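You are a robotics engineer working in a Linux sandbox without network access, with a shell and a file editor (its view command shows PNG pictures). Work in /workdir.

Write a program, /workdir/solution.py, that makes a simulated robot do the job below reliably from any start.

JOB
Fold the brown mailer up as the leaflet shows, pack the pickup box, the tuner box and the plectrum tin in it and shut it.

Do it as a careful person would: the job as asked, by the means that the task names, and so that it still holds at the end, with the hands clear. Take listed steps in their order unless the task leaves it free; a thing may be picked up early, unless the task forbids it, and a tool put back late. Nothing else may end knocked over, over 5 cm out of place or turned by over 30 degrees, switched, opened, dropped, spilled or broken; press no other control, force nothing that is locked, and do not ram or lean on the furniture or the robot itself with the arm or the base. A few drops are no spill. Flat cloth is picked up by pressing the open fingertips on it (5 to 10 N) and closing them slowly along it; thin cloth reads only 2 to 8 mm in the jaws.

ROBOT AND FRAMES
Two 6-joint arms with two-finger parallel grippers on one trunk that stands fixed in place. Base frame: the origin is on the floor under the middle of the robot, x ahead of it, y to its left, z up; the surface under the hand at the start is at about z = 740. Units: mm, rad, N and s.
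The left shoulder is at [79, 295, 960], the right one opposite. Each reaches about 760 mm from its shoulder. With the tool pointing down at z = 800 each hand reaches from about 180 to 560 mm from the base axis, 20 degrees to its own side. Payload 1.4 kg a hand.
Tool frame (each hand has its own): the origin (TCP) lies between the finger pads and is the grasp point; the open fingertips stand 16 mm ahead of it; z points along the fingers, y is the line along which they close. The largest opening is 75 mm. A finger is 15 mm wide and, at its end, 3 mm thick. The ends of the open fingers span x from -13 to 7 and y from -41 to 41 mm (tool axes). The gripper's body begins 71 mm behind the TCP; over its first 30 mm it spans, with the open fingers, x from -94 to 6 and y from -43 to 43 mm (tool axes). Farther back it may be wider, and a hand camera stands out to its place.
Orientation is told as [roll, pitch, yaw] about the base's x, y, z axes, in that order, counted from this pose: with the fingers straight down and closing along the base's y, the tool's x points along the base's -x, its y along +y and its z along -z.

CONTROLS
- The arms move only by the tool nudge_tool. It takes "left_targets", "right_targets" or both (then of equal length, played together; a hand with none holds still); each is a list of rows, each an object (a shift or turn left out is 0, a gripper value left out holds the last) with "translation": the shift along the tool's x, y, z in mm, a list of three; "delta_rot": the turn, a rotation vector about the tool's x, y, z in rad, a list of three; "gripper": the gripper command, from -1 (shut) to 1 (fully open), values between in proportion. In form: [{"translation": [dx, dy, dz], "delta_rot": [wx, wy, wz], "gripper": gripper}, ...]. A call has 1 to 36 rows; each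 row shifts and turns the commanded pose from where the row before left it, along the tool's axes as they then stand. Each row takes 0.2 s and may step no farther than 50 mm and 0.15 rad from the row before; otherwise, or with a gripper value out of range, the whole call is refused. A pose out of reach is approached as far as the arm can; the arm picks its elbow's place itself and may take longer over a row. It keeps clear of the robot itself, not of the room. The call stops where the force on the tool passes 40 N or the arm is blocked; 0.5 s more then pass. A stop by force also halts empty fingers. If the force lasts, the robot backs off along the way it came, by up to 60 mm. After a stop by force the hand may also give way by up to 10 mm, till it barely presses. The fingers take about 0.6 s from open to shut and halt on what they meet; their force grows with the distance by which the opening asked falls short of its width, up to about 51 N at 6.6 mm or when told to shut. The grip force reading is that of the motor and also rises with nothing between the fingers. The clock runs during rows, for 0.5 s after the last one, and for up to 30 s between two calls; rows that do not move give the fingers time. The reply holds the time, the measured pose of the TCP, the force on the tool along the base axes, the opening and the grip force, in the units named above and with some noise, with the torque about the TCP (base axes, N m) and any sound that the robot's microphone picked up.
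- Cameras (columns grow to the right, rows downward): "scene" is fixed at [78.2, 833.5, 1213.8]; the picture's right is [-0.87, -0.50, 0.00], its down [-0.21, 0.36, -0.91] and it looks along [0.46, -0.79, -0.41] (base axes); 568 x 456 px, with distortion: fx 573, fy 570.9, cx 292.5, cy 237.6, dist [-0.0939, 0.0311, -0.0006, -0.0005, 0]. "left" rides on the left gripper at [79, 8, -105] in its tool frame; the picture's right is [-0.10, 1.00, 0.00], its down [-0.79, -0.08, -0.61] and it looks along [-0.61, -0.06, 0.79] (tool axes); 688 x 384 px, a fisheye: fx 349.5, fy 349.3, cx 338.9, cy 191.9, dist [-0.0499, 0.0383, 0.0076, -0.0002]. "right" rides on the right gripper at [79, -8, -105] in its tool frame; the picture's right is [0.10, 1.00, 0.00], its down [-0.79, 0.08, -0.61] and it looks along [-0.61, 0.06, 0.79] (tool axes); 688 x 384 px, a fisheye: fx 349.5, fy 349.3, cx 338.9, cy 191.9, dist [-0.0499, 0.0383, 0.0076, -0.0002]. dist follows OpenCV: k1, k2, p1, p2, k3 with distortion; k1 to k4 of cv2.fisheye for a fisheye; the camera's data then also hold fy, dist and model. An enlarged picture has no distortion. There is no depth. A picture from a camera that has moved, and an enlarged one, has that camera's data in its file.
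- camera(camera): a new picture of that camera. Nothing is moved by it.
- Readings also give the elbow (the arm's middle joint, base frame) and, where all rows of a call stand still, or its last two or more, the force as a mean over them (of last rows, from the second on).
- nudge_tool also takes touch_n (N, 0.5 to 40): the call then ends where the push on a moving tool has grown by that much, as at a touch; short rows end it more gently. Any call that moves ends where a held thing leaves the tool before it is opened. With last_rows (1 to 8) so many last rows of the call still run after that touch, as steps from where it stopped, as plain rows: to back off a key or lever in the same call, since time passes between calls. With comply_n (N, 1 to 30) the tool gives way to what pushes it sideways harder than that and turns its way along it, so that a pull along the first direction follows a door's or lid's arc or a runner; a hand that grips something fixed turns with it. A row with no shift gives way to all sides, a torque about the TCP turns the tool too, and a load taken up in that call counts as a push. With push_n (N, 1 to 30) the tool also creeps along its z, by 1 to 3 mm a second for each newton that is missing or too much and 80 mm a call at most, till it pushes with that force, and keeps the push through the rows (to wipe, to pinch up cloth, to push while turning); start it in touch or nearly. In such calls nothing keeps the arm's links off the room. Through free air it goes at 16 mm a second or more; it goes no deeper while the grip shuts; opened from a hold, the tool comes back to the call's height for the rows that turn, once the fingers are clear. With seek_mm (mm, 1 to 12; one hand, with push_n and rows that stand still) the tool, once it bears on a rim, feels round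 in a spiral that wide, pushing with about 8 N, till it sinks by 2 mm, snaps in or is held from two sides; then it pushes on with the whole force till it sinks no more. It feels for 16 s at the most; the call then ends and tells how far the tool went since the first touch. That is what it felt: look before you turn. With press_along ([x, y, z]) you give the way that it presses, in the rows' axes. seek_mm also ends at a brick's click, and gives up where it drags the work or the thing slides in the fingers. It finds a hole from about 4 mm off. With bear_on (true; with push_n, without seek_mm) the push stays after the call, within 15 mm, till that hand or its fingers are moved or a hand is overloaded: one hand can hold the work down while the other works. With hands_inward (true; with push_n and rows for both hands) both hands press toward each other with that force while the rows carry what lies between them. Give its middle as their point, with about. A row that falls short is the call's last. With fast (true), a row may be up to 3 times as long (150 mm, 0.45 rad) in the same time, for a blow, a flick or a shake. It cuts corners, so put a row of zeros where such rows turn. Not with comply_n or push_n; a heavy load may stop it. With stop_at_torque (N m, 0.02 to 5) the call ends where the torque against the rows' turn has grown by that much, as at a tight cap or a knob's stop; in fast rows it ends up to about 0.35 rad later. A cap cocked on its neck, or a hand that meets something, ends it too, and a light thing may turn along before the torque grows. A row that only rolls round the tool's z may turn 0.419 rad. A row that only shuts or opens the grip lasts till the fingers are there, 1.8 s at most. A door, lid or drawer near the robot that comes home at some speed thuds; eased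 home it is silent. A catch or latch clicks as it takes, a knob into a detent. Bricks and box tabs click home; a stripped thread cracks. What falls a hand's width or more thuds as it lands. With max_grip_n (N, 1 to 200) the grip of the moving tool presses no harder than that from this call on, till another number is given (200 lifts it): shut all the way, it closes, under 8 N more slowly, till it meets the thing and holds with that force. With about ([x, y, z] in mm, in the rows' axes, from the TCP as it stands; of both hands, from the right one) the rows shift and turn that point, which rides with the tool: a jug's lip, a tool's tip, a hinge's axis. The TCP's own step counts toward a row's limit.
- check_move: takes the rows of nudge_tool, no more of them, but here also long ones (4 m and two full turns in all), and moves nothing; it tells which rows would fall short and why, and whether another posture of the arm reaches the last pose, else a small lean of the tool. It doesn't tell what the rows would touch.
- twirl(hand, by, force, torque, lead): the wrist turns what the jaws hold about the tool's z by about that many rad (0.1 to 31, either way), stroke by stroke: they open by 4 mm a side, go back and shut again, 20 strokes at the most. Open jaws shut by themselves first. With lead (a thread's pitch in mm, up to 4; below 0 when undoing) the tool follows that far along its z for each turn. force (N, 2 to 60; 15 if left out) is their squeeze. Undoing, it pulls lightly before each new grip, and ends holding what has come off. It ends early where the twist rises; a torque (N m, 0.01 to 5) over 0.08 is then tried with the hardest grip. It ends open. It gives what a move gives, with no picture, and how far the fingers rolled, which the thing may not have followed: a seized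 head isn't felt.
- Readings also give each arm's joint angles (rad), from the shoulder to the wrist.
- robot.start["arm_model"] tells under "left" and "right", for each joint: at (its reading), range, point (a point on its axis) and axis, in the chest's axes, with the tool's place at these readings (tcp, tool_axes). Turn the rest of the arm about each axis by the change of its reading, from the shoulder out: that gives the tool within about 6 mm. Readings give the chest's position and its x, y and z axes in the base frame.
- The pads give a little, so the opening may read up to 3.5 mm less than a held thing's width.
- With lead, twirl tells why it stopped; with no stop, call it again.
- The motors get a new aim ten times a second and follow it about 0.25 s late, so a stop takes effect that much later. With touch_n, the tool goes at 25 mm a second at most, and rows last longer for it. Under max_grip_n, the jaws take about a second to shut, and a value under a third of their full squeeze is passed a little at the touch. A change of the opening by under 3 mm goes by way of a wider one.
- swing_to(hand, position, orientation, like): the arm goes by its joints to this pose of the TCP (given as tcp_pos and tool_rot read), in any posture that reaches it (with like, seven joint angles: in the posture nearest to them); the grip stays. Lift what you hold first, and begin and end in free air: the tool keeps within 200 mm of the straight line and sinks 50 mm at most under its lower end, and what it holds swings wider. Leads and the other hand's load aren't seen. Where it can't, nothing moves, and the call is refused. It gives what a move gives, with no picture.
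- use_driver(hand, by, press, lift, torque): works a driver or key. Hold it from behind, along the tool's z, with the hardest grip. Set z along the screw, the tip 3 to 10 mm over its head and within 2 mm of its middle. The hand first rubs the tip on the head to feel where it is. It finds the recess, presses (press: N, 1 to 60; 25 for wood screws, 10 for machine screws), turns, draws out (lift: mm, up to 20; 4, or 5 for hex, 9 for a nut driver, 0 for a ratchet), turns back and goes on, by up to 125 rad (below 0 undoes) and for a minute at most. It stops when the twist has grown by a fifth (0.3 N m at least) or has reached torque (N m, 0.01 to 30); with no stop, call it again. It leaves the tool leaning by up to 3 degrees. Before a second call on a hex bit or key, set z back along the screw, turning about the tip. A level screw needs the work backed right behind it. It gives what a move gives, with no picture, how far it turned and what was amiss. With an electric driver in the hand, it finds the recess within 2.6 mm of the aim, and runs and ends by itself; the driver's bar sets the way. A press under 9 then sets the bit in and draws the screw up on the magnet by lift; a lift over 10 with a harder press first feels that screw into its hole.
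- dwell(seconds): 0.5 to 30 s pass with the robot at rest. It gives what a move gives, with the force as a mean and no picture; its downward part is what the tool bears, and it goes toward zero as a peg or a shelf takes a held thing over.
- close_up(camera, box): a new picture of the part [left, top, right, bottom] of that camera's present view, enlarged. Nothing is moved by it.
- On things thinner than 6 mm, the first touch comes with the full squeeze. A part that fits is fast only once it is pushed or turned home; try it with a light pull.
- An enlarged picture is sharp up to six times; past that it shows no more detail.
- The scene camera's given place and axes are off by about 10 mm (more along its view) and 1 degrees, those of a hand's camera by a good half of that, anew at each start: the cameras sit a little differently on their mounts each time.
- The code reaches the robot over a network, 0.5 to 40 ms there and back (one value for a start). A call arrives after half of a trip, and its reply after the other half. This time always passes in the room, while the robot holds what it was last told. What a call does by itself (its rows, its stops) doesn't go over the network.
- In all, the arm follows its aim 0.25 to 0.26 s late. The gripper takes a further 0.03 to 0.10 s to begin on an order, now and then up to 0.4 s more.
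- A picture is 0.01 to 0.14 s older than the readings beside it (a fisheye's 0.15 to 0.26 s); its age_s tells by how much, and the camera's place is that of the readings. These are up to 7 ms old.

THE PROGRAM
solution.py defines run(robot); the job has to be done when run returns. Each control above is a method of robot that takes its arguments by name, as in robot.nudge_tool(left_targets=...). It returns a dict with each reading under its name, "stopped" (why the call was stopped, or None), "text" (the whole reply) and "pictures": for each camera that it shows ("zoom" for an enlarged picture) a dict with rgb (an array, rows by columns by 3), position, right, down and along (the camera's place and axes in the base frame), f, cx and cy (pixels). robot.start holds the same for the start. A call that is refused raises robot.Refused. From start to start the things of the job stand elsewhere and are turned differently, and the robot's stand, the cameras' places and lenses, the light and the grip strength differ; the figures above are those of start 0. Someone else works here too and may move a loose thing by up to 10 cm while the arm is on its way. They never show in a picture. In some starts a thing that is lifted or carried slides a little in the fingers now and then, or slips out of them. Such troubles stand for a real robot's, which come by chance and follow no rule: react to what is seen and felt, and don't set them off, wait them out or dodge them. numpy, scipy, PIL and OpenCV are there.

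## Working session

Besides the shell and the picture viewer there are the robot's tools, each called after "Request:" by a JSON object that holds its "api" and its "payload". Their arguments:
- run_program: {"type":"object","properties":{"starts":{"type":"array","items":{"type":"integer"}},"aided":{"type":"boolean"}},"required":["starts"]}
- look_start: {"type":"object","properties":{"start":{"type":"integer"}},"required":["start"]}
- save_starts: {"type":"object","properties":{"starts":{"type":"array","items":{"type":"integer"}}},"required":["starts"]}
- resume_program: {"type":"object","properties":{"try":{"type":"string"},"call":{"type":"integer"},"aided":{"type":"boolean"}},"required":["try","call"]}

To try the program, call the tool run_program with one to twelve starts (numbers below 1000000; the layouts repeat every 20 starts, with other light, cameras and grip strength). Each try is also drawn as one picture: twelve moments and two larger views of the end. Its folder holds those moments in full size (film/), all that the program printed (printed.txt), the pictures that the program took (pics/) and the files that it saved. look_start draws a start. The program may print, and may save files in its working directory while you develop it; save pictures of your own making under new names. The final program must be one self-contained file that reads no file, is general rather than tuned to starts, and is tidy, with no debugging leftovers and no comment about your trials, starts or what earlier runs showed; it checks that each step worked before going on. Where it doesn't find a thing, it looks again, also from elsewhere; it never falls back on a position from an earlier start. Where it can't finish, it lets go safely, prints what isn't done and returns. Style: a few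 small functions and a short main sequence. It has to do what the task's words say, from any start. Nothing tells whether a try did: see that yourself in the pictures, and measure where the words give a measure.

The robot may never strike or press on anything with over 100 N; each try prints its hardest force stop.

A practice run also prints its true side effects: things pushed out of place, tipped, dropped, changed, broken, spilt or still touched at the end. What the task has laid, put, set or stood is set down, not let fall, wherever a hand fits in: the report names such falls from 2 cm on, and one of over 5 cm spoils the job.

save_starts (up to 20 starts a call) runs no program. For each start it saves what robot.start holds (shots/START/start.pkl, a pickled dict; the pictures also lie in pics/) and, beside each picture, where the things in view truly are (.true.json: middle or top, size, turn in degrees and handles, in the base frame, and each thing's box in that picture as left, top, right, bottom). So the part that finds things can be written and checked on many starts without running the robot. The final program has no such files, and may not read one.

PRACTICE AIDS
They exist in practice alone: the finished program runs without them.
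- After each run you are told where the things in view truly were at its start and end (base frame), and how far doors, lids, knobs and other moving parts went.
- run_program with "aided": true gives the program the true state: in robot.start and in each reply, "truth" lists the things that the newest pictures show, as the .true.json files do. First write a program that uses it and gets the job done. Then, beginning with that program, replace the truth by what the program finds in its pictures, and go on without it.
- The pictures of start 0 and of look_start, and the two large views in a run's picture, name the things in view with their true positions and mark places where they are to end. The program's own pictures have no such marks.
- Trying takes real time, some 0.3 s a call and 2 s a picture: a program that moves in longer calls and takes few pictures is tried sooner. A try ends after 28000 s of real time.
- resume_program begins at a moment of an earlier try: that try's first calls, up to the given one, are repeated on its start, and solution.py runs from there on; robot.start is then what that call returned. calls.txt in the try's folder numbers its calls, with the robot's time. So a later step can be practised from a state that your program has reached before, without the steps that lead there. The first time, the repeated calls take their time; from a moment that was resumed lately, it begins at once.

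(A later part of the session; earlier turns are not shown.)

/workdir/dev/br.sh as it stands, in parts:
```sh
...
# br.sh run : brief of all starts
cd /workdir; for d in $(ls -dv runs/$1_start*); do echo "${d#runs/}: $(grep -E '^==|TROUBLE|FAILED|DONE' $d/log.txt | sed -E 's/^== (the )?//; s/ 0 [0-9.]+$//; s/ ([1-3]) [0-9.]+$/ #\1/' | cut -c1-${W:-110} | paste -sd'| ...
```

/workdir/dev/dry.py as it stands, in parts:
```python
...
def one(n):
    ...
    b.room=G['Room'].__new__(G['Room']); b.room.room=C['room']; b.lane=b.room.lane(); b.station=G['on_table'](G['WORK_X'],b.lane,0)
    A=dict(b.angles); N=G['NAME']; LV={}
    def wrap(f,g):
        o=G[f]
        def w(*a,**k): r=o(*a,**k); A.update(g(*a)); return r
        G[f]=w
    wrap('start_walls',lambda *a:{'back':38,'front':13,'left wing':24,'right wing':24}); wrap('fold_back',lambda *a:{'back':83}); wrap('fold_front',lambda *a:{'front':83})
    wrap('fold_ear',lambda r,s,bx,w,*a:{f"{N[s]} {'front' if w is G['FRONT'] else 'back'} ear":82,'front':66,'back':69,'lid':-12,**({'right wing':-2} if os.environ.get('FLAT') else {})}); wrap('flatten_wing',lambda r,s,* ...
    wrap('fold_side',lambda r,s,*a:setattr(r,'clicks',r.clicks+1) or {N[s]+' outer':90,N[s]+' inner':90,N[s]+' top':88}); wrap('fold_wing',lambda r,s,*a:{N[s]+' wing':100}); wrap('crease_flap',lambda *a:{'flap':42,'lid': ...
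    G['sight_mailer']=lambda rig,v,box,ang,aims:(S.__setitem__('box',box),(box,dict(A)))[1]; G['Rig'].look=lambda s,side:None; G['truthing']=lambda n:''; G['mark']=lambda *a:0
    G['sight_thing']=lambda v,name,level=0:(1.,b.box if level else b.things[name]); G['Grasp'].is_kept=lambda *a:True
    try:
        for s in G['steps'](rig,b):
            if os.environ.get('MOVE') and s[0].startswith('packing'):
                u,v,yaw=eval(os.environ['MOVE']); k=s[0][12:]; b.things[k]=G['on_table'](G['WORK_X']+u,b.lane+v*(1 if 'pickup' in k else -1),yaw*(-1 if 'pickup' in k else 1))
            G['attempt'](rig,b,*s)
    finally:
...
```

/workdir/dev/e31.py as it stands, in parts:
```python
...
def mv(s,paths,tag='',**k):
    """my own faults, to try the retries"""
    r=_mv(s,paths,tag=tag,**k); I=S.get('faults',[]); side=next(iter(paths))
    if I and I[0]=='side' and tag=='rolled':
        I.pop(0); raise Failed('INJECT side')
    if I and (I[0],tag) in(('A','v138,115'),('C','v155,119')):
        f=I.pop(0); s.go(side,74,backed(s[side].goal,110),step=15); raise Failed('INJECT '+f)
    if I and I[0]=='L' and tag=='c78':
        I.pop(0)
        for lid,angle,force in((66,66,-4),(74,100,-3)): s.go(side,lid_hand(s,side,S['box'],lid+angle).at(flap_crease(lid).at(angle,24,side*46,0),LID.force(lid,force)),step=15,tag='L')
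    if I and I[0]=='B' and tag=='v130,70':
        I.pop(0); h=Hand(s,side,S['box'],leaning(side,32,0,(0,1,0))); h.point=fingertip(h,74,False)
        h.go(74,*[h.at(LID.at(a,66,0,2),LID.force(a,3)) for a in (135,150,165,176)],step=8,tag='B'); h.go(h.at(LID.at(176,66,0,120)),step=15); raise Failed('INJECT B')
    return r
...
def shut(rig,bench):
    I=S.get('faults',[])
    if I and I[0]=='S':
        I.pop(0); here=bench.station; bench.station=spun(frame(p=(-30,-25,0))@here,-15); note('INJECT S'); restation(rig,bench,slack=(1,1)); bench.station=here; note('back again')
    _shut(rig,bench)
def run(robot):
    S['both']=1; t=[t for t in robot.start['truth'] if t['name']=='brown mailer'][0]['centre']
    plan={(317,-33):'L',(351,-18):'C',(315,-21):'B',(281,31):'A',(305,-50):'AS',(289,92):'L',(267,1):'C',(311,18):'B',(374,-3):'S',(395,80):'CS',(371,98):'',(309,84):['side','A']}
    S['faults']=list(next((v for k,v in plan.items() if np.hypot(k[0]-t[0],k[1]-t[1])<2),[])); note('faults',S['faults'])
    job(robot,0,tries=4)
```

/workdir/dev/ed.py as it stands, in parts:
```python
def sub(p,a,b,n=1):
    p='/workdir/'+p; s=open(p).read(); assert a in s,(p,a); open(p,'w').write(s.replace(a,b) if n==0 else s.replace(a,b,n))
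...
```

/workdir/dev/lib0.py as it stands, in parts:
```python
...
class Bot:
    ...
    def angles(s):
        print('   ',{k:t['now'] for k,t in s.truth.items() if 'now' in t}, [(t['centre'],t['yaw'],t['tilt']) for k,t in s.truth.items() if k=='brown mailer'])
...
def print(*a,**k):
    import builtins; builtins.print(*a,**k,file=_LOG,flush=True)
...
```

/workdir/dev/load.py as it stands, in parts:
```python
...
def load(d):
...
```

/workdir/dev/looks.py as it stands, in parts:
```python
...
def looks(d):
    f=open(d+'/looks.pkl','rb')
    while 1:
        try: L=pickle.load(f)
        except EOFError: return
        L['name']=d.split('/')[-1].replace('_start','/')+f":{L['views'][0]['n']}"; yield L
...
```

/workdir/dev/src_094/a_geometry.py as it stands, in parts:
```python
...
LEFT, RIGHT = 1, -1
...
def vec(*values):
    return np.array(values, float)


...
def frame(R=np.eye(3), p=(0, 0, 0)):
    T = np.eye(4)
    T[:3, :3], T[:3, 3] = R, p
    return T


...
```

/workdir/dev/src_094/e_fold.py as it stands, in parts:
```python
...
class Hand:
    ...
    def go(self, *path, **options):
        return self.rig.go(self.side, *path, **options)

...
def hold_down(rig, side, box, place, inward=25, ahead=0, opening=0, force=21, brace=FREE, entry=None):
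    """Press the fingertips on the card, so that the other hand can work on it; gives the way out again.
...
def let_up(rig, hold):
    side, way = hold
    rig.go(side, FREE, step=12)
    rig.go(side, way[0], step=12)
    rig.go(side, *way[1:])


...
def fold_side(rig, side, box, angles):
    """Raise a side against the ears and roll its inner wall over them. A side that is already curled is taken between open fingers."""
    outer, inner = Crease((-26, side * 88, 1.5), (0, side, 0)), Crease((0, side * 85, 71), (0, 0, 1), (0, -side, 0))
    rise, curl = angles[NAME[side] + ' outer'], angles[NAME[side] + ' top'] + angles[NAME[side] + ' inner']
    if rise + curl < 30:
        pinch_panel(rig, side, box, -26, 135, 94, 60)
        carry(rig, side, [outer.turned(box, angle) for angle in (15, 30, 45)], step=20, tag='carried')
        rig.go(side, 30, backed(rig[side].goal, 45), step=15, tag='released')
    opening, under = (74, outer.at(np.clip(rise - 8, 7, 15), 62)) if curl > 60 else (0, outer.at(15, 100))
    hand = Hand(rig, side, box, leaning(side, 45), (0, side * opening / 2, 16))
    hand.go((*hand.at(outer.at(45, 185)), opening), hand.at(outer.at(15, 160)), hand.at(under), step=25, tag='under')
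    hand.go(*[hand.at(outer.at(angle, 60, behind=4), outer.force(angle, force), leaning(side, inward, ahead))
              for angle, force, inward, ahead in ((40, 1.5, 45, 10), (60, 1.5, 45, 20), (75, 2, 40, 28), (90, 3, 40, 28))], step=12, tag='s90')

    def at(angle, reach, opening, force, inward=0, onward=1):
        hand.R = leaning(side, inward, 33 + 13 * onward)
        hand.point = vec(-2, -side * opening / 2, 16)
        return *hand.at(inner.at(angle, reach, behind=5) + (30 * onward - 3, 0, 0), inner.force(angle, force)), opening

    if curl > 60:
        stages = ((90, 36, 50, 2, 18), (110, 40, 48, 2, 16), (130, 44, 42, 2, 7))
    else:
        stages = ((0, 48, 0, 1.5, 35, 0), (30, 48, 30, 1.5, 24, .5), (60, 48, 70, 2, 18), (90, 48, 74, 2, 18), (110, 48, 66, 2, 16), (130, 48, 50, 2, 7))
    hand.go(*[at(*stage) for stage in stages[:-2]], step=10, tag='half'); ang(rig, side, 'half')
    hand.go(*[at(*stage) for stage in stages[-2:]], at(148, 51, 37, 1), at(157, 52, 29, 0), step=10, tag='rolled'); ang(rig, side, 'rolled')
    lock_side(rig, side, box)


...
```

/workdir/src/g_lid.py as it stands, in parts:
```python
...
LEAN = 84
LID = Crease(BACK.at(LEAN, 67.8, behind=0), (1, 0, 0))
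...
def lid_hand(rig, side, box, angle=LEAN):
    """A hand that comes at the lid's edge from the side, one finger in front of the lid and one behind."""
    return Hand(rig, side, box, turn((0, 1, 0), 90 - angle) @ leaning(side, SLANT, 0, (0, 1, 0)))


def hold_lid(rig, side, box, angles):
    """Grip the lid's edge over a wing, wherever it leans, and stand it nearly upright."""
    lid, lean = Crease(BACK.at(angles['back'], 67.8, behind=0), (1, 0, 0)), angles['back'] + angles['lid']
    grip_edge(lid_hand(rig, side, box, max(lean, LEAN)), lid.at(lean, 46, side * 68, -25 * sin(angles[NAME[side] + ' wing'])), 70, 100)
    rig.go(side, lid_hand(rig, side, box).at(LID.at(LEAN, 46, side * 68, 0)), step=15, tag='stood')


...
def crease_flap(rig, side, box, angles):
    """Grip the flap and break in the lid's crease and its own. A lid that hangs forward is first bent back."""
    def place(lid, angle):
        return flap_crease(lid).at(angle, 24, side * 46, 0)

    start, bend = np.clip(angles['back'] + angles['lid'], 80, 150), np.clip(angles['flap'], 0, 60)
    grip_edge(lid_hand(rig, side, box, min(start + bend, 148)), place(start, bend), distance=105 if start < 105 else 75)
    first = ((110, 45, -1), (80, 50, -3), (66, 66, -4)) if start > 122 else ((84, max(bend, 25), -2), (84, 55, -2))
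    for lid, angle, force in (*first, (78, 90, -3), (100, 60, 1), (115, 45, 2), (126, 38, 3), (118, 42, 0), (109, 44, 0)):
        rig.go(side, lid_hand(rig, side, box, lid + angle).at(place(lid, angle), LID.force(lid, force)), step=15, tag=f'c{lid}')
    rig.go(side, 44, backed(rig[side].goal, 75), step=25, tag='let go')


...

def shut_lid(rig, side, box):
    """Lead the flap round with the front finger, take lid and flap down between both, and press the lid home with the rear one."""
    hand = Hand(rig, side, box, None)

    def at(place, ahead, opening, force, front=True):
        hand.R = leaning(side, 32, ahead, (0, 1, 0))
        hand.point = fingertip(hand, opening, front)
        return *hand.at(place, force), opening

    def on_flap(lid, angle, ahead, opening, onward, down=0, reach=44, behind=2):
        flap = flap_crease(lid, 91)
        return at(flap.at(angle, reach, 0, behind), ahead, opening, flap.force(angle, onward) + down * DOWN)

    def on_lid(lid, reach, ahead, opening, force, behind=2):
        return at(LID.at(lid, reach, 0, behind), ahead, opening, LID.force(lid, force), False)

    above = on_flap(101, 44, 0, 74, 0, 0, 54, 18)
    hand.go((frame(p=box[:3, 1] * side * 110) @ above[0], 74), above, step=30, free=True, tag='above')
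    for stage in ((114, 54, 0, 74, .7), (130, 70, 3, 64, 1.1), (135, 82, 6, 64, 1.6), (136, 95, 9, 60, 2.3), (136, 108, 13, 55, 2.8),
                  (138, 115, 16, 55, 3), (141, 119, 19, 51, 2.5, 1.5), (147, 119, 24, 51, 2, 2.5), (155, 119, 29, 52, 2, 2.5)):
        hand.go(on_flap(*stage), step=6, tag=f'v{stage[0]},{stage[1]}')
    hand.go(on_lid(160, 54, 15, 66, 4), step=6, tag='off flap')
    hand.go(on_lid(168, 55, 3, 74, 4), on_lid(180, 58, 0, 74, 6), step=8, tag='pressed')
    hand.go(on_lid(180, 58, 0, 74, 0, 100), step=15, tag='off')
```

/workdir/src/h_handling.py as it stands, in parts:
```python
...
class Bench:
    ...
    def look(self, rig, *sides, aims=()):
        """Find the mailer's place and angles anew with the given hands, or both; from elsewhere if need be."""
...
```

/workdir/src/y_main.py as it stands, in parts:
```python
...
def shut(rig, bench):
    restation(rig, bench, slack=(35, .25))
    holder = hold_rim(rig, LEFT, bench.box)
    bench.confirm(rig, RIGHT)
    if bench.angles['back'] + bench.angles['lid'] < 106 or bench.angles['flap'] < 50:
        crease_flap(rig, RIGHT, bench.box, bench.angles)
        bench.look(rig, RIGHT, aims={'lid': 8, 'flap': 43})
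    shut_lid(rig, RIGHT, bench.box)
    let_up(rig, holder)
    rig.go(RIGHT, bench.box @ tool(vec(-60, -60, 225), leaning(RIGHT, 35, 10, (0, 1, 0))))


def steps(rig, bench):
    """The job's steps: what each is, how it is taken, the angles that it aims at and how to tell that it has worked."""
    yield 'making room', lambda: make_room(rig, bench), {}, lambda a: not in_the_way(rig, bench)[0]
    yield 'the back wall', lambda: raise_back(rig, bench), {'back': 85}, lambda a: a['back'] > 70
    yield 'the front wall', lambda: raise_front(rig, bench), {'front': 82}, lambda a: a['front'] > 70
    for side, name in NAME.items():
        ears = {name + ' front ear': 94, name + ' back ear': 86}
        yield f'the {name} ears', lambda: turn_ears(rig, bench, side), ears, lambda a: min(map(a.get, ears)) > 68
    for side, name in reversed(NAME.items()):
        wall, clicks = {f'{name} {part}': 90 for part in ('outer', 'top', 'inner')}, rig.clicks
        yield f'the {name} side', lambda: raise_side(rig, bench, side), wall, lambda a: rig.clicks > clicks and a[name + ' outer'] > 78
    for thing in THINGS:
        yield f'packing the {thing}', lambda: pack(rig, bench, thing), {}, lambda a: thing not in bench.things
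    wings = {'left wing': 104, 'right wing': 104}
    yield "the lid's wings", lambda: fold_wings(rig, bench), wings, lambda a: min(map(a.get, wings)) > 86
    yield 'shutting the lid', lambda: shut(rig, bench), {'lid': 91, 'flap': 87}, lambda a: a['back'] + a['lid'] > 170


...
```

```bash
cd /workdir; sed -n '/INJECT side/,/right side 2/p' runs/095_start220016/log.txt | sed -E 's/ (pb|tb|pt)@[^ ]+//g; s/l:[^ ]+ e[^ ]+ F[^ ]+ w[0-9]+ //' | grep -v '^   ' | cut -c1-140; echo; for s in 532003 310000; do sed -n '/INJECT side/,/== pack/p' runs/094_start$s/log.txt | sed -E 's/ (pb|tb|pt|bm)@[^ ]+//g' | grep -E ']under|]s90|]half|]rolled|]down' | head -5 | cut -c1-160; done
```

```text
TROUBLE INJECT side
[282] r:28,-71,32 e2,3,8 F0,-1,1 w29 bm@375,85,742,0,0 rwt=19 lfe=77 fw=84
[286] r:30,-67,33 e1,4,2 F0,0,1 w44 bm@375,83,741,0,0 riw=129 rbe=89 row=89 rwt=14
[287] r:5,-70,49 e-1,2,-3 F0,-1,-2 w44 bm@356,79,748,-3,3 riw=126 rfe=89
[288] r:6,-70,49 e-0,1,-3 F1,1,0 w75 bm@357,96,742,-3,0 rbe=84 riw=79 row=63 rwt=7 fw=82
[289] r:-30,-72,115 e0,-1,-1 F0,0,-1 w75 bm@354,100,741,-4,0 row=51
[294]look [355.   99.5  -4.7] q33 f=83 l=-1 lw=-2 ro=47 rt=44 ri=44 | err [-0.2  0.6 -0.2] lfe:77 rt:7 ri:79
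== the right side 1 651.0
[296]gripped r:-52,-195,168 e-2,1,-2 F-1,1,-1 w75 bm@355,99,742,-4,0 l=2 bw=82
[297]stood r:-52,-195,168 e-2,1,-2 F-0,0,-0 w75 
[300]look [353.5 100.5  -4. ] q35 | err [-2.8  2.5  0.5] lfe:77 rt:7 ri:79
[301]dragged r:-56,-177,172 e1,-2,2 F-0,0,0 w75 bm@377,69,742,0,0
[304]look [377.   69.   -0.3] q37 | err [-0.9  1.3  0.1] lfe:77 rt:7 ri:79
[305] r:-77,-167,170 e2,2,0 F-0,-1,-0 w75 bm@377,69,741,0,0
[310]look [378.   68.   -0.7] q35 | err [ 0.1  0.4 -0.2] lfe:77 rt:7 ri:79
[312]grip r:-84,-170,169 e0,0,-1 F1,-0,0 w75 bm@374,68,742,-1,0 fw=90 bw=79 l=1
[313]hold r:-84,-170,169 e0,0,-1 F1,0,1 w75 
[316]look [374.5  67.   -0.7] q35 f=90 b=78 | err [-0.4  0.3  0.8] lfe:77 rt:7 ri:78
[317]around r:66,-72,113 e-1,-1,0 F-1,-1,1 w75 
[318]flat r:49,-73,112 e1,-1,-1 F1,0,-0 w2 rlw=-2 l=3 row=49
[320]off r:64,-144,185 e-0,1,-3 F1,1,-1 w40 bm@375,68,742,-1,0 rlw=6 bw=86
[323]look [373.   66.5  -0.7] q36 b=86 | err [-2.9 -0.2  0.8] lfe:77 rt:7 ri:78
[324]under r:-20,-121,48 e5,1,5 F-2,-4,3 w75 bm@375,68,741,0,0 rwt=10 row=60 riw=99 rlw=29 bw=74
[325]s90 r:-25,-60,88 e1,3,3 F1,-2,-0 w75 bm@375,68,742,0,0 riw=79 rwt=7 rfe=91 row=90 rbe=90 rlw=12
[326]half r:20,-76,61 e-6,-3,-5 F-0,-3,2 w51 bm@376,69,741,0,0 riw=105 rwt=10 row=79 rbe=87
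[327]rolled r:42,-67,66 e15,7,41 F-10,-7,16 w32 bm@382,72,741,3,0 rwt=3 riw=112 rbe=116 row=91 rfe=128
[328]down r:44,-68,66 e14,9,43 F-12,-10,18 w31 bm@383,73,741,3,0 rfe=131
[329]low r:49,-68,67 e19,16,41 F-9,-9,14 w25 bm@386,75,741,4,0 rwt=-1 riw=117 rbe=111 rfe=128
[330]down r:49,-62,59 e20,15,37 F-8,-8,15 w35 rwt=-2 riw=120 rbe=107 rfe=123
[331]low r:51,-67,61 e22,17,36 F-5,-7,7 w28 bm@387,75,741,4,0 rwt=-5 riw=129 rbe=99 rfe=111
[332]down r:42,-68,36 e13,9,14 F2,1,6 w25 riw=127 rbe=90 rwt=30 rfe=93
[333]low r:35,-79,31 e7,5,6 F2,2,-6 w11 bm@384,74,742,2,1 riw=123 rwt=54 rfe=90 bw=72
[334]body r:32,-80,26 e4,4,1 F-1,0,10 w10 bm@384,73,741,2,0 rwt=55
[335]push r:32,-80,23 e3,4,-1 F-5,-4,26 w10 bm@384,73,742,2,0
[336]body r:32,-80,23 e4,4,-1 F-5,-3,26 w10 riw=121
[337]push r:32,-81,19 e3,3,-5 F-7,-6,30 w10 bm@384,74,741,2,0 riw=119 rwt=60 bw=71
[338] r:37,-78,28 e8,6,3 F-9,-5,19 w14 riw=115
[339]off r:8,-90,87 e-7,-5,-38 F-0,0,-1 w30 bm@384,74,742,2,0 riw=79 rwt=33 row=52 rbe=83
[340] r:-43,-193,132 e1,2,2 F-1,0,-1 w30 bm@384,73,742,2,0
[341] r:-43,-193,132 e1,2,2 F-0,-0,-0 w30 bm@379,71,742,0,0
[342] r:-43,-193,132 e1,2,2 F-1,0,-1 w30 bm@379,71,741,0,0 fw=82
[348]look [380.5  70.5  -0.3] q34 f=82 b=70 ro=50 rt=57 ri=57 rw=7 | err [0.6 0.9 0.1] lfe:78 rt:33 ri:79
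== the right side 2 761.8

[389]under l:-21,128,46 e4,6,3 F1,4,2 w75 r:-58,-46,37 e-8,-7,-7 F-0,2,19 w2 lwt=71 low=53 liw=35
[390]s90 l:-27,59,87 e-1,-4,1 F1,1,-0 w75 r:-58,-46,37 e-8,-7,-7 F1,2,18 w2 lwt=54 liw=30 low=90
[391]half l:19,75,61 e-7,3,-6 F-1,1,1 w50 r:-58,-46,37 e-8,-7,-7 F0,1,19 w2 lwt=72 liw=41 low=78
[392]rolled l:28,74,27 e2,-0,3 F-1,0,1 w29 r:-58,-46,37 e-8,-7,-7 F0,1,19 w2 liw=71 low=89 lwt=88
[393]down l:30,75,24 e2,-2,3 F-2,2,3 w27 r:-58,-46,37 e-8,-7,-7 F-0,0,18 w2 lwt=91
[319]under l:-54,45,41 e-4,4,-3 F1,-1,18 w3 r:-20,-126,47 e6,-4,4 F-4,-3,4 w75 rwt=8 row=59 riw=100 rbe=84 rlw=11 bw=81
[320]s90 l:-53,45,41 e-3,4,-3 F0,-1,20 w3 r:-24,-61,90 e2,2,4 F1,-2,-0 w75 riw=80 rwt=6 rfe=91 row=90 rbe=90 rlw=9 bw=78
[321]half l:-53,45,41 e-3,4,-3 F-1,-0,20 w3 r:19,-77,61 e-6,-4,-6 F-1,-2,2 w50 riw=106 rwt=9 row=78 rbe=87
[322]rolled l:-49,48,41 e0,7,-3 F-1,1,22 w3 r:35,-63,58 e9,11,33 F-8,-8,13 w41 riw=117 rwt=-2 row=91 rbe=118 rfe=130 bw=81
[323]down l:-49,48,41 e1,7,-3 F0,-0,20 w3 r:36,-63,58 e7,13,36 F-8,-8,14 w41 rbe=116
```

```bash
cd /workdir; dev/py - <<'E'
from ed import *
sub('src/g_lid.py',"above = on_flap(101, 44, 0, 74, 0, 0, 54, 18)","above = on_flap(100, 47, 0, 74, 0, 0, 47, 20)")
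sub('src/g_lid.py',"((110, 45, -1), (80, 50, -3), (66, 66, -4)) if","((110, 45, -1), (80, 50, -3), (66, 66, -4), (62, 110, -4)) if")
sub('src/g_lid.py',"(*first, (78, 90, -3),","(*first, (76, 96, -3),")
sub('src/g_lid.py','''    """Grip the lid's edge over a wing, wherever it leans, and stand it nearly upright."""''','''    """Grip the lid's edge over a wing, wherever it leans, and stand it nearly upright unless it hangs forward."""''')
sub('src/g_lid.py',"""    rig.go(side, lid_hand(rig, side, box).at(LID.at(LEAN, 46, side * 68, 0)), step=15, tag='stood')""",
"""    lean = lean if lean > 100 else LEAN
    rig.go(side, lid_hand(rig, side, box, lean).at(LID.at(lean, 46, side * 68, 0)), step=15, tag='stood')""")
sub('src/g_lid.py',"def shut_lid(rig, side, box):","def tuck_flap(rig, side, box):")
sub('src/g_lid.py',"and press the lid home with the rear one.","and push the lid on with the rear one.")
sub('src/e_fold.py',"((90, 36, 50, 2, 18), (110, 40, 48, 2, 16), (130, 44, 42, 2, 7))","((90, 47, 48, 2, 18), (110, 49, 48, 2, 16), (130, 51, 42, 2, 7))")
sub('src/y_main.py',"""    if bench.angles['back'] + bench.angles['lid'] < 106 or bench.angles['flap'] < 50:
        crease_flap(rig, RIGHT, bench.box, bench.angles)
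        bench.look(rig, RIGHT, aims={'lid': 8, 'flap': 43})
    shut_lid(""","""    crease_flap(rig, RIGHT, bench.box, bench.angles)
    bench.look(rig, RIGHT, aims={'lid': 8, 'flap': 47})
    tuck_flap(""")
sub('src/y_main.py',"""def steps(rig, bench):""","""def press_home(rig, bench):
    let_up(rig, hold_down(rig, RIGHT, bench.box @ frame(p=(0, 0, 66)), (-33, 0), force=12, brace=vec(-3, 0, 0)))


def steps(rig, bench):""")
sub('src/y_main.py',"""    yield 'shutting the lid', lambda: shut(rig, bench), {'lid': 91, 'flap': 87}, lambda a: a['back'] + a['lid'] > 170""",
"""    home = {'lid': 91, 'flap': 87}
    yield 'shutting the lid', lambda: shut(rig, bench), home, lambda a: a['back'] + a['lid'] > 165
    yield 'pressing the lid home', lambda: press_home(rig, bench), home, lambda a: a['back'] + a['lid'] > 175""")
sub('dev/dry.py',"wrap('shut_lid'","wrap('tuck_flap'")
sub('dev/e31.py',"tag=='c78'","tag=='c76'")
sub('dev/e31.py',"""{(317,-33):'L',(351,-18):'C',(315,-21):'B',(281,31):'A',(305,-50):'AS',(289,92):'L',(267,1):'C',(311,18):'B',(374,-3):'S',(395,80):'CS',(371,98):'',(309,84):['side','A']}""",
"""{(315,-21):'B',(281,31):'A',(305,-50):'AS',(267,1):'C',(311,18):'B',(395,80):'C',(309,84):['side'],(378,131):['side']}""")
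E
grep -h 'look' runs/08[7-9]*/log.txt runs/09*/log.txt | grep -E ' l=(8[0-9]|9[0-9]|100)' | cut -c1-110; dev/mk.sh e28; OMP_NUM_THREADS=1 python3 dev/dry.py 1 9 0; dev/mk.sh e31
```

```text
[471]look [388.5  98.   -2.7] q34 l=88 f=88 | err [ 0.7 -0.2  0.6] lfe:90 lt:93
[502]look [390.5  74.5  -0.7] q35 l=91 f=86 | err [-0.6  0.4  0.8]
[480]look [396.5  64.5  -3.7] q37 l=90 f=86 | err [-0.3 -0.8  0.9] lfe:90
[489]look [394.5  19.   -0.3] q38 l=93 f=85 | err [-1.1 -1.2 -0.1] lfe:90 lt:94 rfe:89
[470]look [389.5  23.   -2.7] q36 l=88 f=88 lw=109 | err [-1.3  0.1 -0.1] lt:93
[480]look [376.  -41.   -0.7] q34 l=89 f=88 | err [-2.1 -1.4 -1.2]
[498]look [383.   69.   -1.3] q36 l=91 f=85 | err [-1.4 -2.1 -1. ] rfe:89
[503]look [381.5   3.5  -3.7] q37 l=87 f=89 | err [ 0.3 -1.4  0.8] lt:93 li:86 lw:103 rfe:90
[497]look [401.5  80.5  -7.3] q35 l=91 f=86 lw=143 rw=133 | err [-0.  -1.2 -0.5] lt:93 lw:103 rw:103
[480]look [394.5  65.   -3. ] q34 l=86 f=88 | err [-0.8 -1.6 -0.4] lfe:90
[470]look [393.5 -31.5  -3.3] q37 l=91 f=86 | err [-1.6 -1.2  0.7] lfe:90 lt:94
[478]look [379.5  46.   -0.3] q34 l=90 f=86 lw=23 | err [-0.8 -0.1 -0.6] lw:103
[916]look [387.5  14.5  -2.7] q38 l=93 f=84 | err [-0.6 -1.1  0.5]
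[515]look [397.   79.   -3.3] q35 l=93 f=84 rw=146 | err [-1.3 -2.1 -0.6] rw:103
[557]look [383.5  85.5  -0. ] q36 b=87 l=91 f=82 | err [ 0.6 -0.2 -0.6]
[508]look [377.5 -29.5   1.3] q34 l=95 f=81 | err [-0.9  0.6  0.4]
[481]look [388. -33.  -5.] q35 l=95 f=82 | err [ 0.3 -1.1 -0. ]
[657]look [396.5 -72.5  -4. ] q35 l=90 f=87 rw=131 | err [-1.6 -3.1 -0.9] rw:103
[508]look [386.   26.5  -5.3] q37 l=91 f=86 | err [-1.7 -1.4 -0.8]
[518]look [389.5  65.   -1.7] q36 l=95 f=81 | err [-1.1 -0.7 -0.3] lfe:90
[524]look [381.5  53.5   1. ] q35 b=93 l=87 f=88 | err [ 0.6 -1.7 -0.2] lfe:90 lt:94
[497]look [395.   55.   -1.3] q34 l=88 f=84 lw=103 | err [ 0.7 -0.6 -0.5] f:92
1 lane -35 t 867 calls 320 shutting the/bear:r6; shutting the/c76:r6; shutting the/c126:r10
9 lane 75 t 850 calls 309 the right side/flat:r6; the right side/off:r5
0 lane 90 t 836 calls 297 the right side/around:r4; the right side/flat:r9; the right side/off:r8; the lid's/?:l7; the lid's/?:l5; the lid's/?:l10; the lid's/behind:l6
```

```bash
cd /workdir; python3 - <<'E'
import pickle,glob
out=[]
for f in sorted(glob.glob('runs/08[78]*/looks.pkl')+glob.glob('runs/09[045]*/looks.pkl')):
    L=[]
    with open(f,'rb') as h:
        try:
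            while 1: L.append(pickle.load(h))
        except EOFError: pass
    l=L[-1]
    if l['out'] and l['out'][1]['lid']>80: out.append((round(l['out'][1]['lid']+l['out'][1]['back']),round(l['true'][1]['lid']+l['true'][1]['back'])))
print(sorted(out))
E
```

```text
[(178, 178), (178, 179), (179, 183), (180, 183), (180, 183), (181, 183), (181, 183), (181, 183), (181, 183), (181, 183), (182, 182), (182, 182), (182, 183), (182, 183), (182, 183), (183, 182), (183, 182), (183, 183), (183, 183), (183, 183), (184, 183)]
```

Request:
{"api": "run_program", "payload": {"starts": [230015,240017,250018,260009,270003,280010,290016,300000,210008,40007,320012,330014], "aided": true}}

```text
start 230015: the program ran to its end; ended at 1225 s after 582 calls; force stops 0; side effects: none; picture: runs/096_start230015/film.png
truly, at the start (base frame, mm): brown mailer middle [315.0, -21.0, 741.0], turned -71.0 degrees; pickup box middle [466.0, 276.0, 749.0], turned 121.0 degrees; brown mailer inside top [319.0, -20.0, 743.0], turned -71.0 degrees; tuner box middle [484.0, -162.0, 748.0], turned -4.0 degrees; plectrum tin middle [591.0, -224.0, 748.0], turned -114.0 degrees; brown mailer left back ear middle [359.0, 108.0, 741.0], turned to 0.0 degrees (shut 90.0, open 0.0); brown mailer left outer wall middle [275.0, 94.0, 741.0], turned to -0.0 degrees (shut 90.0, open 0.0); brown mailer left wall top middle [263.0, 130.0, 741.0], turned to -0.0 degrees (shut 90.0, open 0.0); brown mailer left inner wall middle [251.0, 164.0, 741.0], turned to -0.0 degrees (shut 90.0, open 0.0); brown mailer back wall middle [396.0, 6.0, 741.0], turned to -0.0 degrees (shut 90.0, open 0.0); brown mailer left front ear middle [200.0, 53.0, 741.0], turned to -0.0 degrees (shut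 90.0, open 0.0); brown mailer left lid wing middle [441.0, 130.0, 741.0], turned to 0.0 degrees (shut 90.0, open 0.0); brown mailer front wall middle [234.0, -49.0, 741.0], turned to 0.0 degrees (shut 90.0, open 0.0); brown mailer lid middle [475.0, 34.0, 741.0], turned to -0.0 degrees (shut 90.0, open 0.0); yellow power lead middle [284.0, -475.0, 743.0]; yellow plug middle [373.0, -505.0, 745.0], turned -90.0 degrees
truly, at the end (base frame, mm): brown mailer middle [376.0, 54.0, 741.0], turned -90.0 degrees; brown mailer right wall top middle [376.0, -32.0, 810.0], turned to 82.5 degrees (shut 90.0, open 0.0); brown mailer left wall top middle [377.0, 139.0, 809.0], turned to 93.0 degrees (shut 90.0, open 0.0); brown mailer left outer wall middle [377.0, 142.0, 776.0], turned to 89.6 degrees (shut 90.0, open 0.0); brown mailer right outer wall middle [376.0, -35.0, 776.0], turned to 89.6 degrees (shut 90.0, open 0.0); brown mailer right inner wall middle [376.0, -28.0, 777.0], turned to 96.8 degrees (shut 90.0, open 0.0); brown mailer left inner wall middle [377.0, 135.0, 776.0], turned to 86.4 degrees (shut 90.0, open 0.0); brown mailer left lid wing middle [379.0, 125.0, 783.0], turned to 103.0 degrees (shut 90.0, open 0.0); brown mailer right lid wing middle [378.0, -18.0, 783.0], turned to 103.1 degrees (shut 90.0, open 0.0); brown mailer lid middle [377.0, 54.0, 807.0], turned to 91.9 degrees (shut 90.0, open 0.0); brown mailer front wall middle [325.0, 54.0, 775.0], turned to 89.4 degrees (shut 90.0, open 0.0); brown mailer back wall middle [428.0, 53.0, 776.0], turned to 90.8 degrees (shut 90.0, open 0.0); red plug middle [383.0, -325.0, 747.0], turned -90.0 degrees; red patch lead middle [284.0, -355.0, 743.0]; red plug middle [383.0, -385.0, 747.0], turned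 -90.0 degrees; teal t-shirt middle [371.0, 551.0, 784.0]
truly, parts that move: brown mailer left back ear turns from 90 (shut) to 0 (open) degrees: 0 at the start, -17.8 to 141 on the way, 89.5 at the end; brown mailer left outer wall turns from 90 (shut) to 0 (open) degrees: -0 at the start, -0 to 90.4 on the way, 89.6 at the end; brown mailer left wall top turns from 90 (shut) to 0 (open) degrees: -0 at the start, -0.1 to 94.3 on the way, 93 at the end; brown mailer left inner wall turns from 90 (shut) to 0 (open) degrees: -0 at the start, -0.1 to 132.1 on the way, 86.4 at the end; brown mailer back wall turns from 90 (shut) to 0 (open) degrees: -0 at the start, -0 to 142.9 on the way, 90.8 at the end; brown mailer left front ear turns from 90 (shut) to 0 (open) degrees: -0 at the start, -5.1 to 157.4 on the way, 89.5 at the end; brown mailer left lid wing turns from 90 (shut) to 0 (open) degrees: 0 at the start, 0 to 172 on the way, 103 at the end; brown mailer front wall turns from 90 (shut) to 0 (open) degrees: 0 at the start, 0 to 137.4 on the way, 89.4 at the end
Trouble with shutting the lid: INJECT B

start 240017: the program ran to its end; ended at 1132 s after 551 calls; force stops 0; side effects: none; picture: runs/096_start240017/film.png
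truly, at the start (base frame, mm): brown mailer middle [281.0, 31.0, 741.0], turned -97.0 degrees; pickup box middle [490.0, 221.0, 749.0], turned -110.0 degrees; brown mailer inside top [285.0, 31.0, 743.0], turned -97.0 degrees; tuner box middle [310.0, -313.0, 748.0], turned 168.0 degrees; plectrum tin middle [494.0, -205.0, 748.0], turned 118.0 degrees; brown mailer left back ear middle [379.0, 127.0, 741.0], turned to 0.0 degrees (shut 90.0, open 0.0); brown mailer back wall middle [366.0, 20.0, 741.0], turned to -0.0 degrees (shut 90.0, open 0.0); brown mailer left outer wall middle [297.0, 153.0, 741.0], turned to -0.0 degrees (shut 90.0, open 0.0); brown mailer right inner wall middle [256.0, -164.0, 741.0], turned to -0.0 degrees (shut 90.0, open 0.0); brown mailer right back ear middle [351.0, -86.0, 741.0], turned to 0.0 degrees (shut 90.0, open 0.0); brown mailer right wall top middle [261.0, -127.0, 741.0], turned to -0.0 degrees (shut 90.0, open 0.0); brown mailer left wall top middle [302.0, 190.0, 741.0], turned to -0.0 degrees (shut 90.0, open 0.0); brown mailer right outer wall middle [266.0, -90.0, 741.0], turned to -0.0 degrees (shut 90.0, open 0.0); brown mailer left front ear middle [212.0, 149.0, 741.0], turned to -0.0 degrees (shut 90.0, open 0.0); brown mailer front wall middle [197.0, 42.0, 741.0], turned to 0.0 degrees (shut 90.0, open 0.0); brown mailer right lid wing middle [436.0, -92.0, 741.0], turned to 0.0 degrees (shut 90.0, open 0.0)
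truly, at the end (base frame, mm): brown mailer middle [391.0, 24.0, 741.0], turned -93.0 degrees; brown mailer right wall top middle [387.0, -61.0, 810.0], turned to 86.4 degrees (shut 90.0, open 0.0); brown mailer left wall top middle [395.0, 109.0, 809.0], turned to 93.7 degrees (shut 90.0, open 0.0); brown mailer right front ear middle [357.0, -60.0, 775.0], turned to 89.4 degrees (shut 90.0, open 0.0); brown mailer left front ear middle [365.0, 110.0, 775.0], turned to 89.5 degrees (shut 90.0, open 0.0); brown mailer right outer wall middle [387.0, -65.0, 776.0], turned to 89.6 degrees (shut 90.0, open 0.0); brown mailer right inner wall middle [387.0, -58.0, 777.0], turned to 93.0 degrees (shut 90.0, open 0.0); brown mailer left outer wall middle [395.0, 112.0, 776.0], turned to 89.6 degrees (shut 90.0, open 0.0); brown mailer right lid wing middle [390.0, -48.0, 783.0], turned to 103.0 degrees (shut 90.0, open 0.0); brown mailer left inner wall middle [395.0, 105.0, 776.0], turned to 85.7 degrees (shut 90.0, open 0.0); brown mailer left lid wing middle [396.0, 95.0, 783.0], turned to 103.1 degrees (shut 90.0, open 0.0); brown mailer lid middle [391.0, 24.0, 807.0], turned to 91.5 degrees (shut 90.0, open 0.0); brown mailer front wall middle [338.0, 26.0, 775.0], turned to 88.0 degrees (shut 90.0, open 0.0); brown mailer tuck flap middle [342.0, 26.0, 774.0], turned to 88.1 degrees (shut 90.0, open 0.0); brown mailer back wall middle [442.0, 21.0, 776.0], turned to 91.1 degrees (shut 90.0, open 0.0); red plug middle [333.0, -375.0, 747.0], turned -90.0 degrees
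truly, parts that move: brown mailer left back ear turns from 90 (shut) to 0 (open) degrees: 0 at the start, -18.3 to 145.2 on the way, 89.5 at the end; brown mailer back wall turns from 90 (shut) to 0 (open) degrees: -0 at the start, -0.1 to 144.8 on the way, 91.1 at the end; brown mailer left outer wall turns from 90 (shut) to 0 (open) degrees: -0 at the start, -0 to 90.4 on the way, 89.6 at the end; brown mailer right inner wall turns from 90 (shut) to 0 (open) degrees: -0 at the start, -0 to 133.8 on the way, 93 at the end; brown mailer right back ear turns from 90 (shut) to 0 (open) degrees: 0 at the start, -23 to 138.3 on the way, 89.5 at the end; brown mailer right wall top turns from 90 (shut) to 0 (open) degrees: -0 at the start, -0.1 to 90.9 on the way, 86.4 at the end; brown mailer left wall top turns from 90 (shut) to 0 (open) degrees: -0 at the start, -0 to 98.3 on the way, 93.7 at the end; brown mailer right outer wall turns from 90 (shut) to 0 (open) degrees: -0 at the start, -0 to 90.5 on the way, 89.6 at the end
Trouble with shutting the lid: INJECT A

start 250018: the program ran to its end; ended at 1275 s after 644 calls; force stops 0; side effects: none; picture: runs/096_start250018/film.png
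truly, at the start (base frame, mm): brown mailer middle [305.0, -50.0, 741.0], turned -101.0 degrees; pickup box middle [478.0, 164.0, 749.0], turned 109.0 degrees; brown mailer inside top [309.0, -51.0, 743.0], turned -101.0 degrees; tuner box middle [249.0, -350.0, 748.0], turned -177.0 degrees; plectrum tin middle [537.0, -254.0, 748.0], turned 71.0 degrees; brown mailer front wall middle [221.0, -34.0, 741.0], turned to 0.0 degrees (shut 90.0, open 0.0); brown mailer left front ear middle [243.0, 72.0, 741.0], turned to -0.0 degrees (shut 90.0, open 0.0); brown mailer left outer wall middle [328.0, 70.0, 741.0], turned to -0.0 degrees (shut 90.0, open 0.0); red plug middle [333.0, -425.0, 747.0], turned -90.0 degrees; brown mailer left wall top middle [336.0, 107.0, 741.0], turned to -0.0 degrees (shut 90.0, open 0.0); brown mailer right inner wall middle [267.0, -243.0, 741.0], turned to -0.0 degrees (shut 90.0, open 0.0); brown mailer left back ear middle [408.0, 40.0, 741.0], turned to 0.0 degrees (shut 90.0, open 0.0); brown mailer back wall middle [389.0, -66.0, 741.0], turned to -0.0 degrees (shut 90.0, open 0.0); red plug middle [333.0, -485.0, 747.0], turned -90.0 degrees; brown mailer left inner wall middle [343.0, 143.0, 741.0], turned to -0.0 degrees (shut 90.0, open 0.0); brown mailer right wall top middle [274.0, -207.0, 741.0], turned to -0.0 degrees (shut 90.0, open 0.0)
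truly, at the end (base frame, mm): brown mailer middle [356.0, -43.0, 741.0], turned -99.0 degrees; pickup box middle [369.0, -46.0, 752.0], turned 80.0 degrees; brown mailer inside top [360.0, -43.0, 743.0], turned -99.0 degrees; tuner box middle [372.0, -46.0, 769.0], turned -98.0 degrees; plectrum tin middle [366.0, -46.0, 786.0], turned 80.0 degrees; brown mailer right lid wing middle [367.0, -117.0, 856.0], turned to 103.0 degrees (shut 90.0, open 0.0); brown mailer right wall top middle [342.0, -127.0, 810.0], turned to 86.2 degrees (shut 90.0, open 0.0); brown mailer left lid wing middle [390.0, 24.0, 856.0], turned to 102.9 degrees (shut 90.0, open 0.0); brown mailer left wall top middle [370.0, 41.0, 809.0], turned to 94.1 degrees (shut 90.0, open 0.0); brown mailer left front ear middle [341.0, 46.0, 775.0], turned to 89.7 degrees (shut 90.0, open 0.0); brown mailer right outer wall middle [342.0, -130.0, 776.0], turned to 89.6 degrees (shut 90.0, open 0.0); brown mailer right inner wall middle [343.0, -123.0, 777.0], turned to 93.2 degrees (shut 90.0, open 0.0); brown mailer left outer wall middle [371.0, 45.0, 776.0], turned to 89.6 degrees (shut 90.0, open 0.0); brown mailer left inner wall middle [369.0, 38.0, 776.0], turned to 85.3 degrees (shut 90.0, open 0.0); brown mailer tuck flap middle [369.0, -45.0, 918.0], turned to 65.7 degrees (shut 90.0, open 0.0); brown mailer lid middle [403.0, -50.0, 859.0], turned to 6.7 degrees (shut 90.0, open 0.0)
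truly, parts that move: brown mailer front wall turns from 90 (shut) to 0 (open) degrees: 0 at the start, 0 to 136.8 on the way, 88.5 at the end; brown mailer left front ear turns from 90 (shut) to 0 (open) degrees: -0 at the start, -4.2 to 154.6 on the way, 89.7 at the end; brown mailer left outer wall turns from 90 (shut) to 0 (open) degrees: -0 at the start, -0 to 90.4 on the way, 89.6 at the end; brown mailer left wall top turns from 90 (shut) to 0 (open) degrees: -0 at the start, -0 to 97.7 on the way, 94.1 at the end; brown mailer right inner wall turns from 90 (shut) to 0 (open) degrees: -0 at the start, -0.1 to 137.3 on the way, 93.2 at the end; brown mailer left back ear turns from 90 (shut) to 0 (open) degrees: 0 at the start, -24.3 to 159.6 on the way, 89.7 at the end; brown mailer back wall turns from 90 (shut) to 0 (open) degrees: -0 at the start, -0.1 to 151.4 on the way, 88.9 at the end; brown mailer left inner wall turns from 90 (shut) to 0 (open) degrees: -0 at the start, -0 to 109.2 on the way, 85.3 at the end
Trouble with shutting the lid: INJECT A
Trouble with shutting the lid: the right hand cannot reach [332. -90. 898.]
Trouble with shutting the lid: the right hand cannot reach [329. -93. 898.]

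start 260009: the program ran to its end; ended at 1148 s after 559 calls; force stops 0; side effects: none; picture: runs/096_start260009/film.png
truly, at the start (base frame, mm): brown mailer middle [267.0, 1.0, 741.0], turned -107.0 degrees; pickup box middle [424.0, 263.0, 749.0], turned 32.0 degrees; brown mailer inside top [271.0, 0.0, 743.0], turned -107.0 degrees; tuner box middle [600.0, -200.0, 748.0], turned 57.0 degrees; plectrum tin middle [346.0, -235.0, 748.0], turned 17.0 degrees; brown mailer left outer wall middle [303.0, 118.0, 741.0], turned to -0.0 degrees (shut 90.0, open 0.0); brown mailer right lid wing middle [399.0, -146.0, 741.0], turned to 0.0 degrees (shut 90.0, open 0.0); brown mailer left wall top middle [314.0, 154.0, 741.0], turned to -0.0 degrees (shut 90.0, open 0.0); brown mailer right back ear middle [316.0, -127.0, 741.0], turned to 0.0 degrees (shut 90.0, open 0.0); brown mailer left back ear middle [379.0, 79.0, 741.0], turned to 0.0 degrees (shut 90.0, open 0.0); brown mailer left inner wall middle [324.0, 188.0, 741.0], turned to -0.0 degrees (shut 90.0, open 0.0); brown mailer left front ear middle [218.0, 128.0, 741.0], turned to -0.0 degrees (shut 90.0, open 0.0); brown mailer back wall middle [349.0, -24.0, 741.0], turned to -0.0 degrees (shut 90.0, open 0.0); brown mailer right outer wall middle [231.0, -117.0, 741.0], turned to -0.0 degrees (shut 90.0, open 0.0); brown mailer right wall top middle [221.0, -152.0, 741.0], turned to -0.0 degrees (shut 90.0, open 0.0); brown mailer lid middle [429.0, -49.0, 741.0], turned to -0.0 degrees (shut 90.0, open 0.0)
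truly, at the end (base frame, mm): brown mailer middle [391.0, 61.0, 741.0], turned -90.0 degrees; brown mailer right wall top middle [390.0, -25.0, 810.0], turned to 87.5 degrees (shut 90.0, open 0.0); brown mailer left wall top middle [391.0, 146.0, 809.0], turned to 92.5 degrees (shut 90.0, open 0.0); brown mailer right outer wall middle [390.0, -28.0, 776.0], turned to 89.6 degrees (shut 90.0, open 0.0); brown mailer left outer wall middle [391.0, 149.0, 776.0], turned to 89.6 degrees (shut 90.0, open 0.0); brown mailer right inner wall middle [390.0, -21.0, 777.0], turned to 91.8 degrees (shut 90.0, open 0.0); brown mailer left inner wall middle [391.0, 142.0, 776.0], turned to 86.9 degrees (shut 90.0, open 0.0); brown mailer right lid wing middle [392.0, -11.0, 783.0], turned to 103.0 degrees (shut 90.0, open 0.0); brown mailer left lid wing middle [393.0, 132.0, 783.0], turned to 102.7 degrees (shut 90.0, open 0.0); brown mailer lid middle [391.0, 61.0, 807.0], turned to 91.5 degrees (shut 90.0, open 0.0); brown mailer front wall middle [338.0, 61.0, 775.0], turned to 88.8 degrees (shut 90.0, open 0.0); brown mailer back wall middle [441.0, 61.0, 776.0], turned to 91.1 degrees (shut 90.0, open 0.0); red plug middle [333.0, -325.0, 747.0], turned -90.0 degrees; red patch lead middle [234.0, -355.0, 743.0]; red plug middle [333.0, -385.0, 747.0], turned -90.0 degrees; teal t-shirt middle [321.0, 551.0, 784.0]
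truly, parts that move: brown mailer left outer wall turns from 90 (shut) to 0 (open) degrees: -0 at the start, -0 to 90.4 on the way, 89.6 at the end; brown mailer right lid wing turns from 90 (shut) to 0 (open) degrees: 0 at the start, -2.6 to 172 on the way, 103 at the end; brown mailer left wall top turns from 90 (shut) to 0 (open) degrees: -0 at the start, -0 to 94.3 on the way, 92.5 at the end; brown mailer right back ear turns from 90 (shut) to 0 (open) degrees: 0 at the start, -25.7 to 137.6 on the way, 89.5 at the end; brown mailer left back ear turns from 90 (shut) to 0 (open) degrees: 0 at the start, -25.7 to 152.2 on the way, 89.4 at the end; brown mailer left inner wall turns from 90 (shut) to 0 (open) degrees: -0 at the start, -0 to 137.3 on the way, 86.9 at the end; brown mailer left front ear turns from 90 (shut) to 0 (open) degrees: -0 at the start, -2.5 to 161.8 on the way, 89.6 at the end; brown mailer back wall turns from 90 (shut) to 0 (open) degrees: -0 at the start, -0.1 to 145.8 on the way, 91.1 at the end
Trouble with shutting the lid: INJECT C

start 270003: the program ran to its end; ended at 1320 s after 659 calls; force stops 0; side effects: none; picture: runs/096_start270003/film.png
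truly, at the start (base frame, mm): brown mailer middle [311.0, 18.0, 741.0], turned -112.0 degrees; pickup box middle [516.0, 202.0, 749.0], turned -166.0 degrees; brown mailer inside top [314.0, 17.0, 743.0], turned -112.0 degrees; tuner box middle [367.0, -304.0, 748.0], turned 29.0 degrees; plectrum tin middle [393.0, -217.0, 748.0], turned 9.0 degrees; brown mailer right lid wing middle [429.0, -140.0, 741.0], turned to 0.0 degrees (shut 90.0, open 0.0); brown mailer right back ear middle [348.0, -113.0, 741.0], turned to 0.0 degrees (shut 90.0, open 0.0); brown mailer right inner wall middle [237.0, -164.0, 741.0], turned to -0.0 degrees (shut 90.0, open 0.0); brown mailer right wall top middle [250.0, -130.0, 741.0], turned to -0.0 degrees (shut 90.0, open 0.0); brown mailer front wall middle [232.0, 50.0, 741.0], turned to 0.0 degrees (shut 90.0, open 0.0); brown mailer right outer wall middle [264.0, -95.0, 741.0], turned to -0.0 degrees (shut 90.0, open 0.0); red plug middle [383.0, -375.0, 747.0], turned -90.0 degrees; brown mailer left front ear middle [273.0, 150.0, 741.0], turned to -0.0 degrees (shut 90.0, open 0.0); brown mailer lid middle [468.0, -45.0, 741.0], turned to -0.0 degrees (shut 90.0, open 0.0); brown mailer left outer wall middle [357.0, 132.0, 741.0], turned to -0.0 degrees (shut 90.0, open 0.0); brown mailer back wall middle [390.0, -14.0, 741.0], turned to -0.0 degrees (shut 90.0, open 0.0)
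truly, at the end (base frame, mm): brown mailer middle [395.0, 17.0, 741.0], turned -90.0 degrees; pickup box middle [410.0, 19.0, 752.0], turned 88.0 degrees; brown mailer inside top [399.0, 17.0, 743.0], turned -90.0 degrees; tuner box middle [406.0, 16.0, 769.0], turned 88.0 degrees; plectrum tin middle [405.0, 18.0, 786.0], turned 88.0 degrees; brown mailer left lid wing middle [393.0, 88.0, 824.0], turned to 102.9 degrees (shut 90.0, open 0.0); brown mailer right lid wing middle [392.0, -55.0, 824.0], turned to 103.2 degrees (shut 90.0, open 0.0); brown mailer left wall top middle [396.0, 102.0, 809.0], turned to 94.0 degrees (shut 90.0, open 0.0); brown mailer right wall top middle [395.0, -68.0, 810.0], turned to 89.1 degrees (shut 90.0, open 0.0); brown mailer tuck flap middle [340.0, 17.0, 872.0], turned to 47.1 degrees (shut 90.0, open 0.0); brown mailer left outer wall middle [396.0, 105.0, 776.0], turned to 89.6 degrees (shut 90.0, open 0.0); brown mailer right outer wall middle [395.0, -72.0, 776.0], turned to 89.6 degrees (shut 90.0, open 0.0); brown mailer right inner wall middle [395.0, -65.0, 776.0], turned to 90.3 degrees (shut 90.0, open 0.0); brown mailer lid middle [408.0, 17.0, 842.0], turned to 48.2 degrees (shut 90.0, open 0.0); brown mailer front wall middle [345.0, 17.0, 775.0], turned to 91.1 degrees (shut 90.0, open 0.0); brown mailer back wall middle [446.0, 16.0, 776.0], turned to 90.8 degrees (shut 90.0, open 0.0)
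truly, parts that move: brown mailer right lid wing turns from 90 (shut) to 0 (open) degrees: 0 at the start, 0 to 172 on the way, 103.2 at the end; brown mailer right back ear turns from 90 (shut) to 0 (open) degrees: 0 at the start, -24.5 to 145.1 on the way, 89.4 at the end; brown mailer right inner wall turns from 90 (shut) to 0 (open) degrees: -0 at the start, -0.1 to 106.9 on the way, 90.3 at the end; brown mailer right wall top turns from 90 (shut) to 0 (open) degrees: -0 at the start, -0.1 to 96.2 on the way, 89.1 at the end; brown mailer front wall turns from 90 (shut) to 0 (open) degrees: 0 at the start, 0 to 136.6 on the way, 91.1 at the end; brown mailer right outer wall turns from 90 (shut) to 0 (open) degrees: -0 at the start, -0 to 90.5 on the way, 89.6 at the end; brown mailer left front ear turns from 90 (shut) to 0 (open) degrees: -0 at the start, -3.9 to 161 on the way, 89.9 at the end; brown mailer lid turns from 90 (shut) to 0 (open) degrees: -0 at the start, -15.1 to 86.7 on the way, 48.2 at the end
Trouble with shutting the lid: INJECT B

start 280010: the program ran to its end; ended at 1139 s after 550 calls; force stops 0; side effects: none; picture: runs/096_start280010/film.png
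truly, at the start (base frame, mm): brown mailer middle [395.0, 79.0, 741.0], turned -104.0 degrees; pickup box middle [557.0, 275.0, 749.0], turned -118.0 degrees; brown mailer inside top [399.0, 78.0, 743.0], turned -104.0 degrees; tuner box middle [462.0, -190.0, 748.0], turned -165.0 degrees; plectrum tin middle [612.0, -156.0, 748.0], turned 160.0 degrees; yellow power lead middle [334.0, -475.0, 743.0]; yellow plug middle [423.0, -505.0, 745.0], turned -90.0 degrees; white plug middle [423.0, -566.0, 745.0], turned -90.0 degrees; yellow plug middle [423.0, -445.0, 745.0], turned -90.0 degrees; brown mailer front wall middle [313.0, 100.0, 741.0], turned to 0.0 degrees (shut 90.0, open 0.0); brown mailer left front ear middle [339.0, 204.0, 741.0], turned to -0.0 degrees (shut 90.0, open 0.0); red plug middle [433.0, -385.0, 747.0], turned -90.0 degrees; red patch lead middle [334.0, -355.0, 743.0]; brown mailer left outer wall middle [424.0, 198.0, 741.0], turned to -0.0 degrees (shut 90.0, open 0.0); brown mailer right front ear middle [288.0, -5.0, 741.0], turned to -0.0 degrees (shut 90.0, open 0.0); brown mailer left wall top middle [433.0, 235.0, 741.0], turned to -0.0 degrees (shut 90.0, open 0.0)
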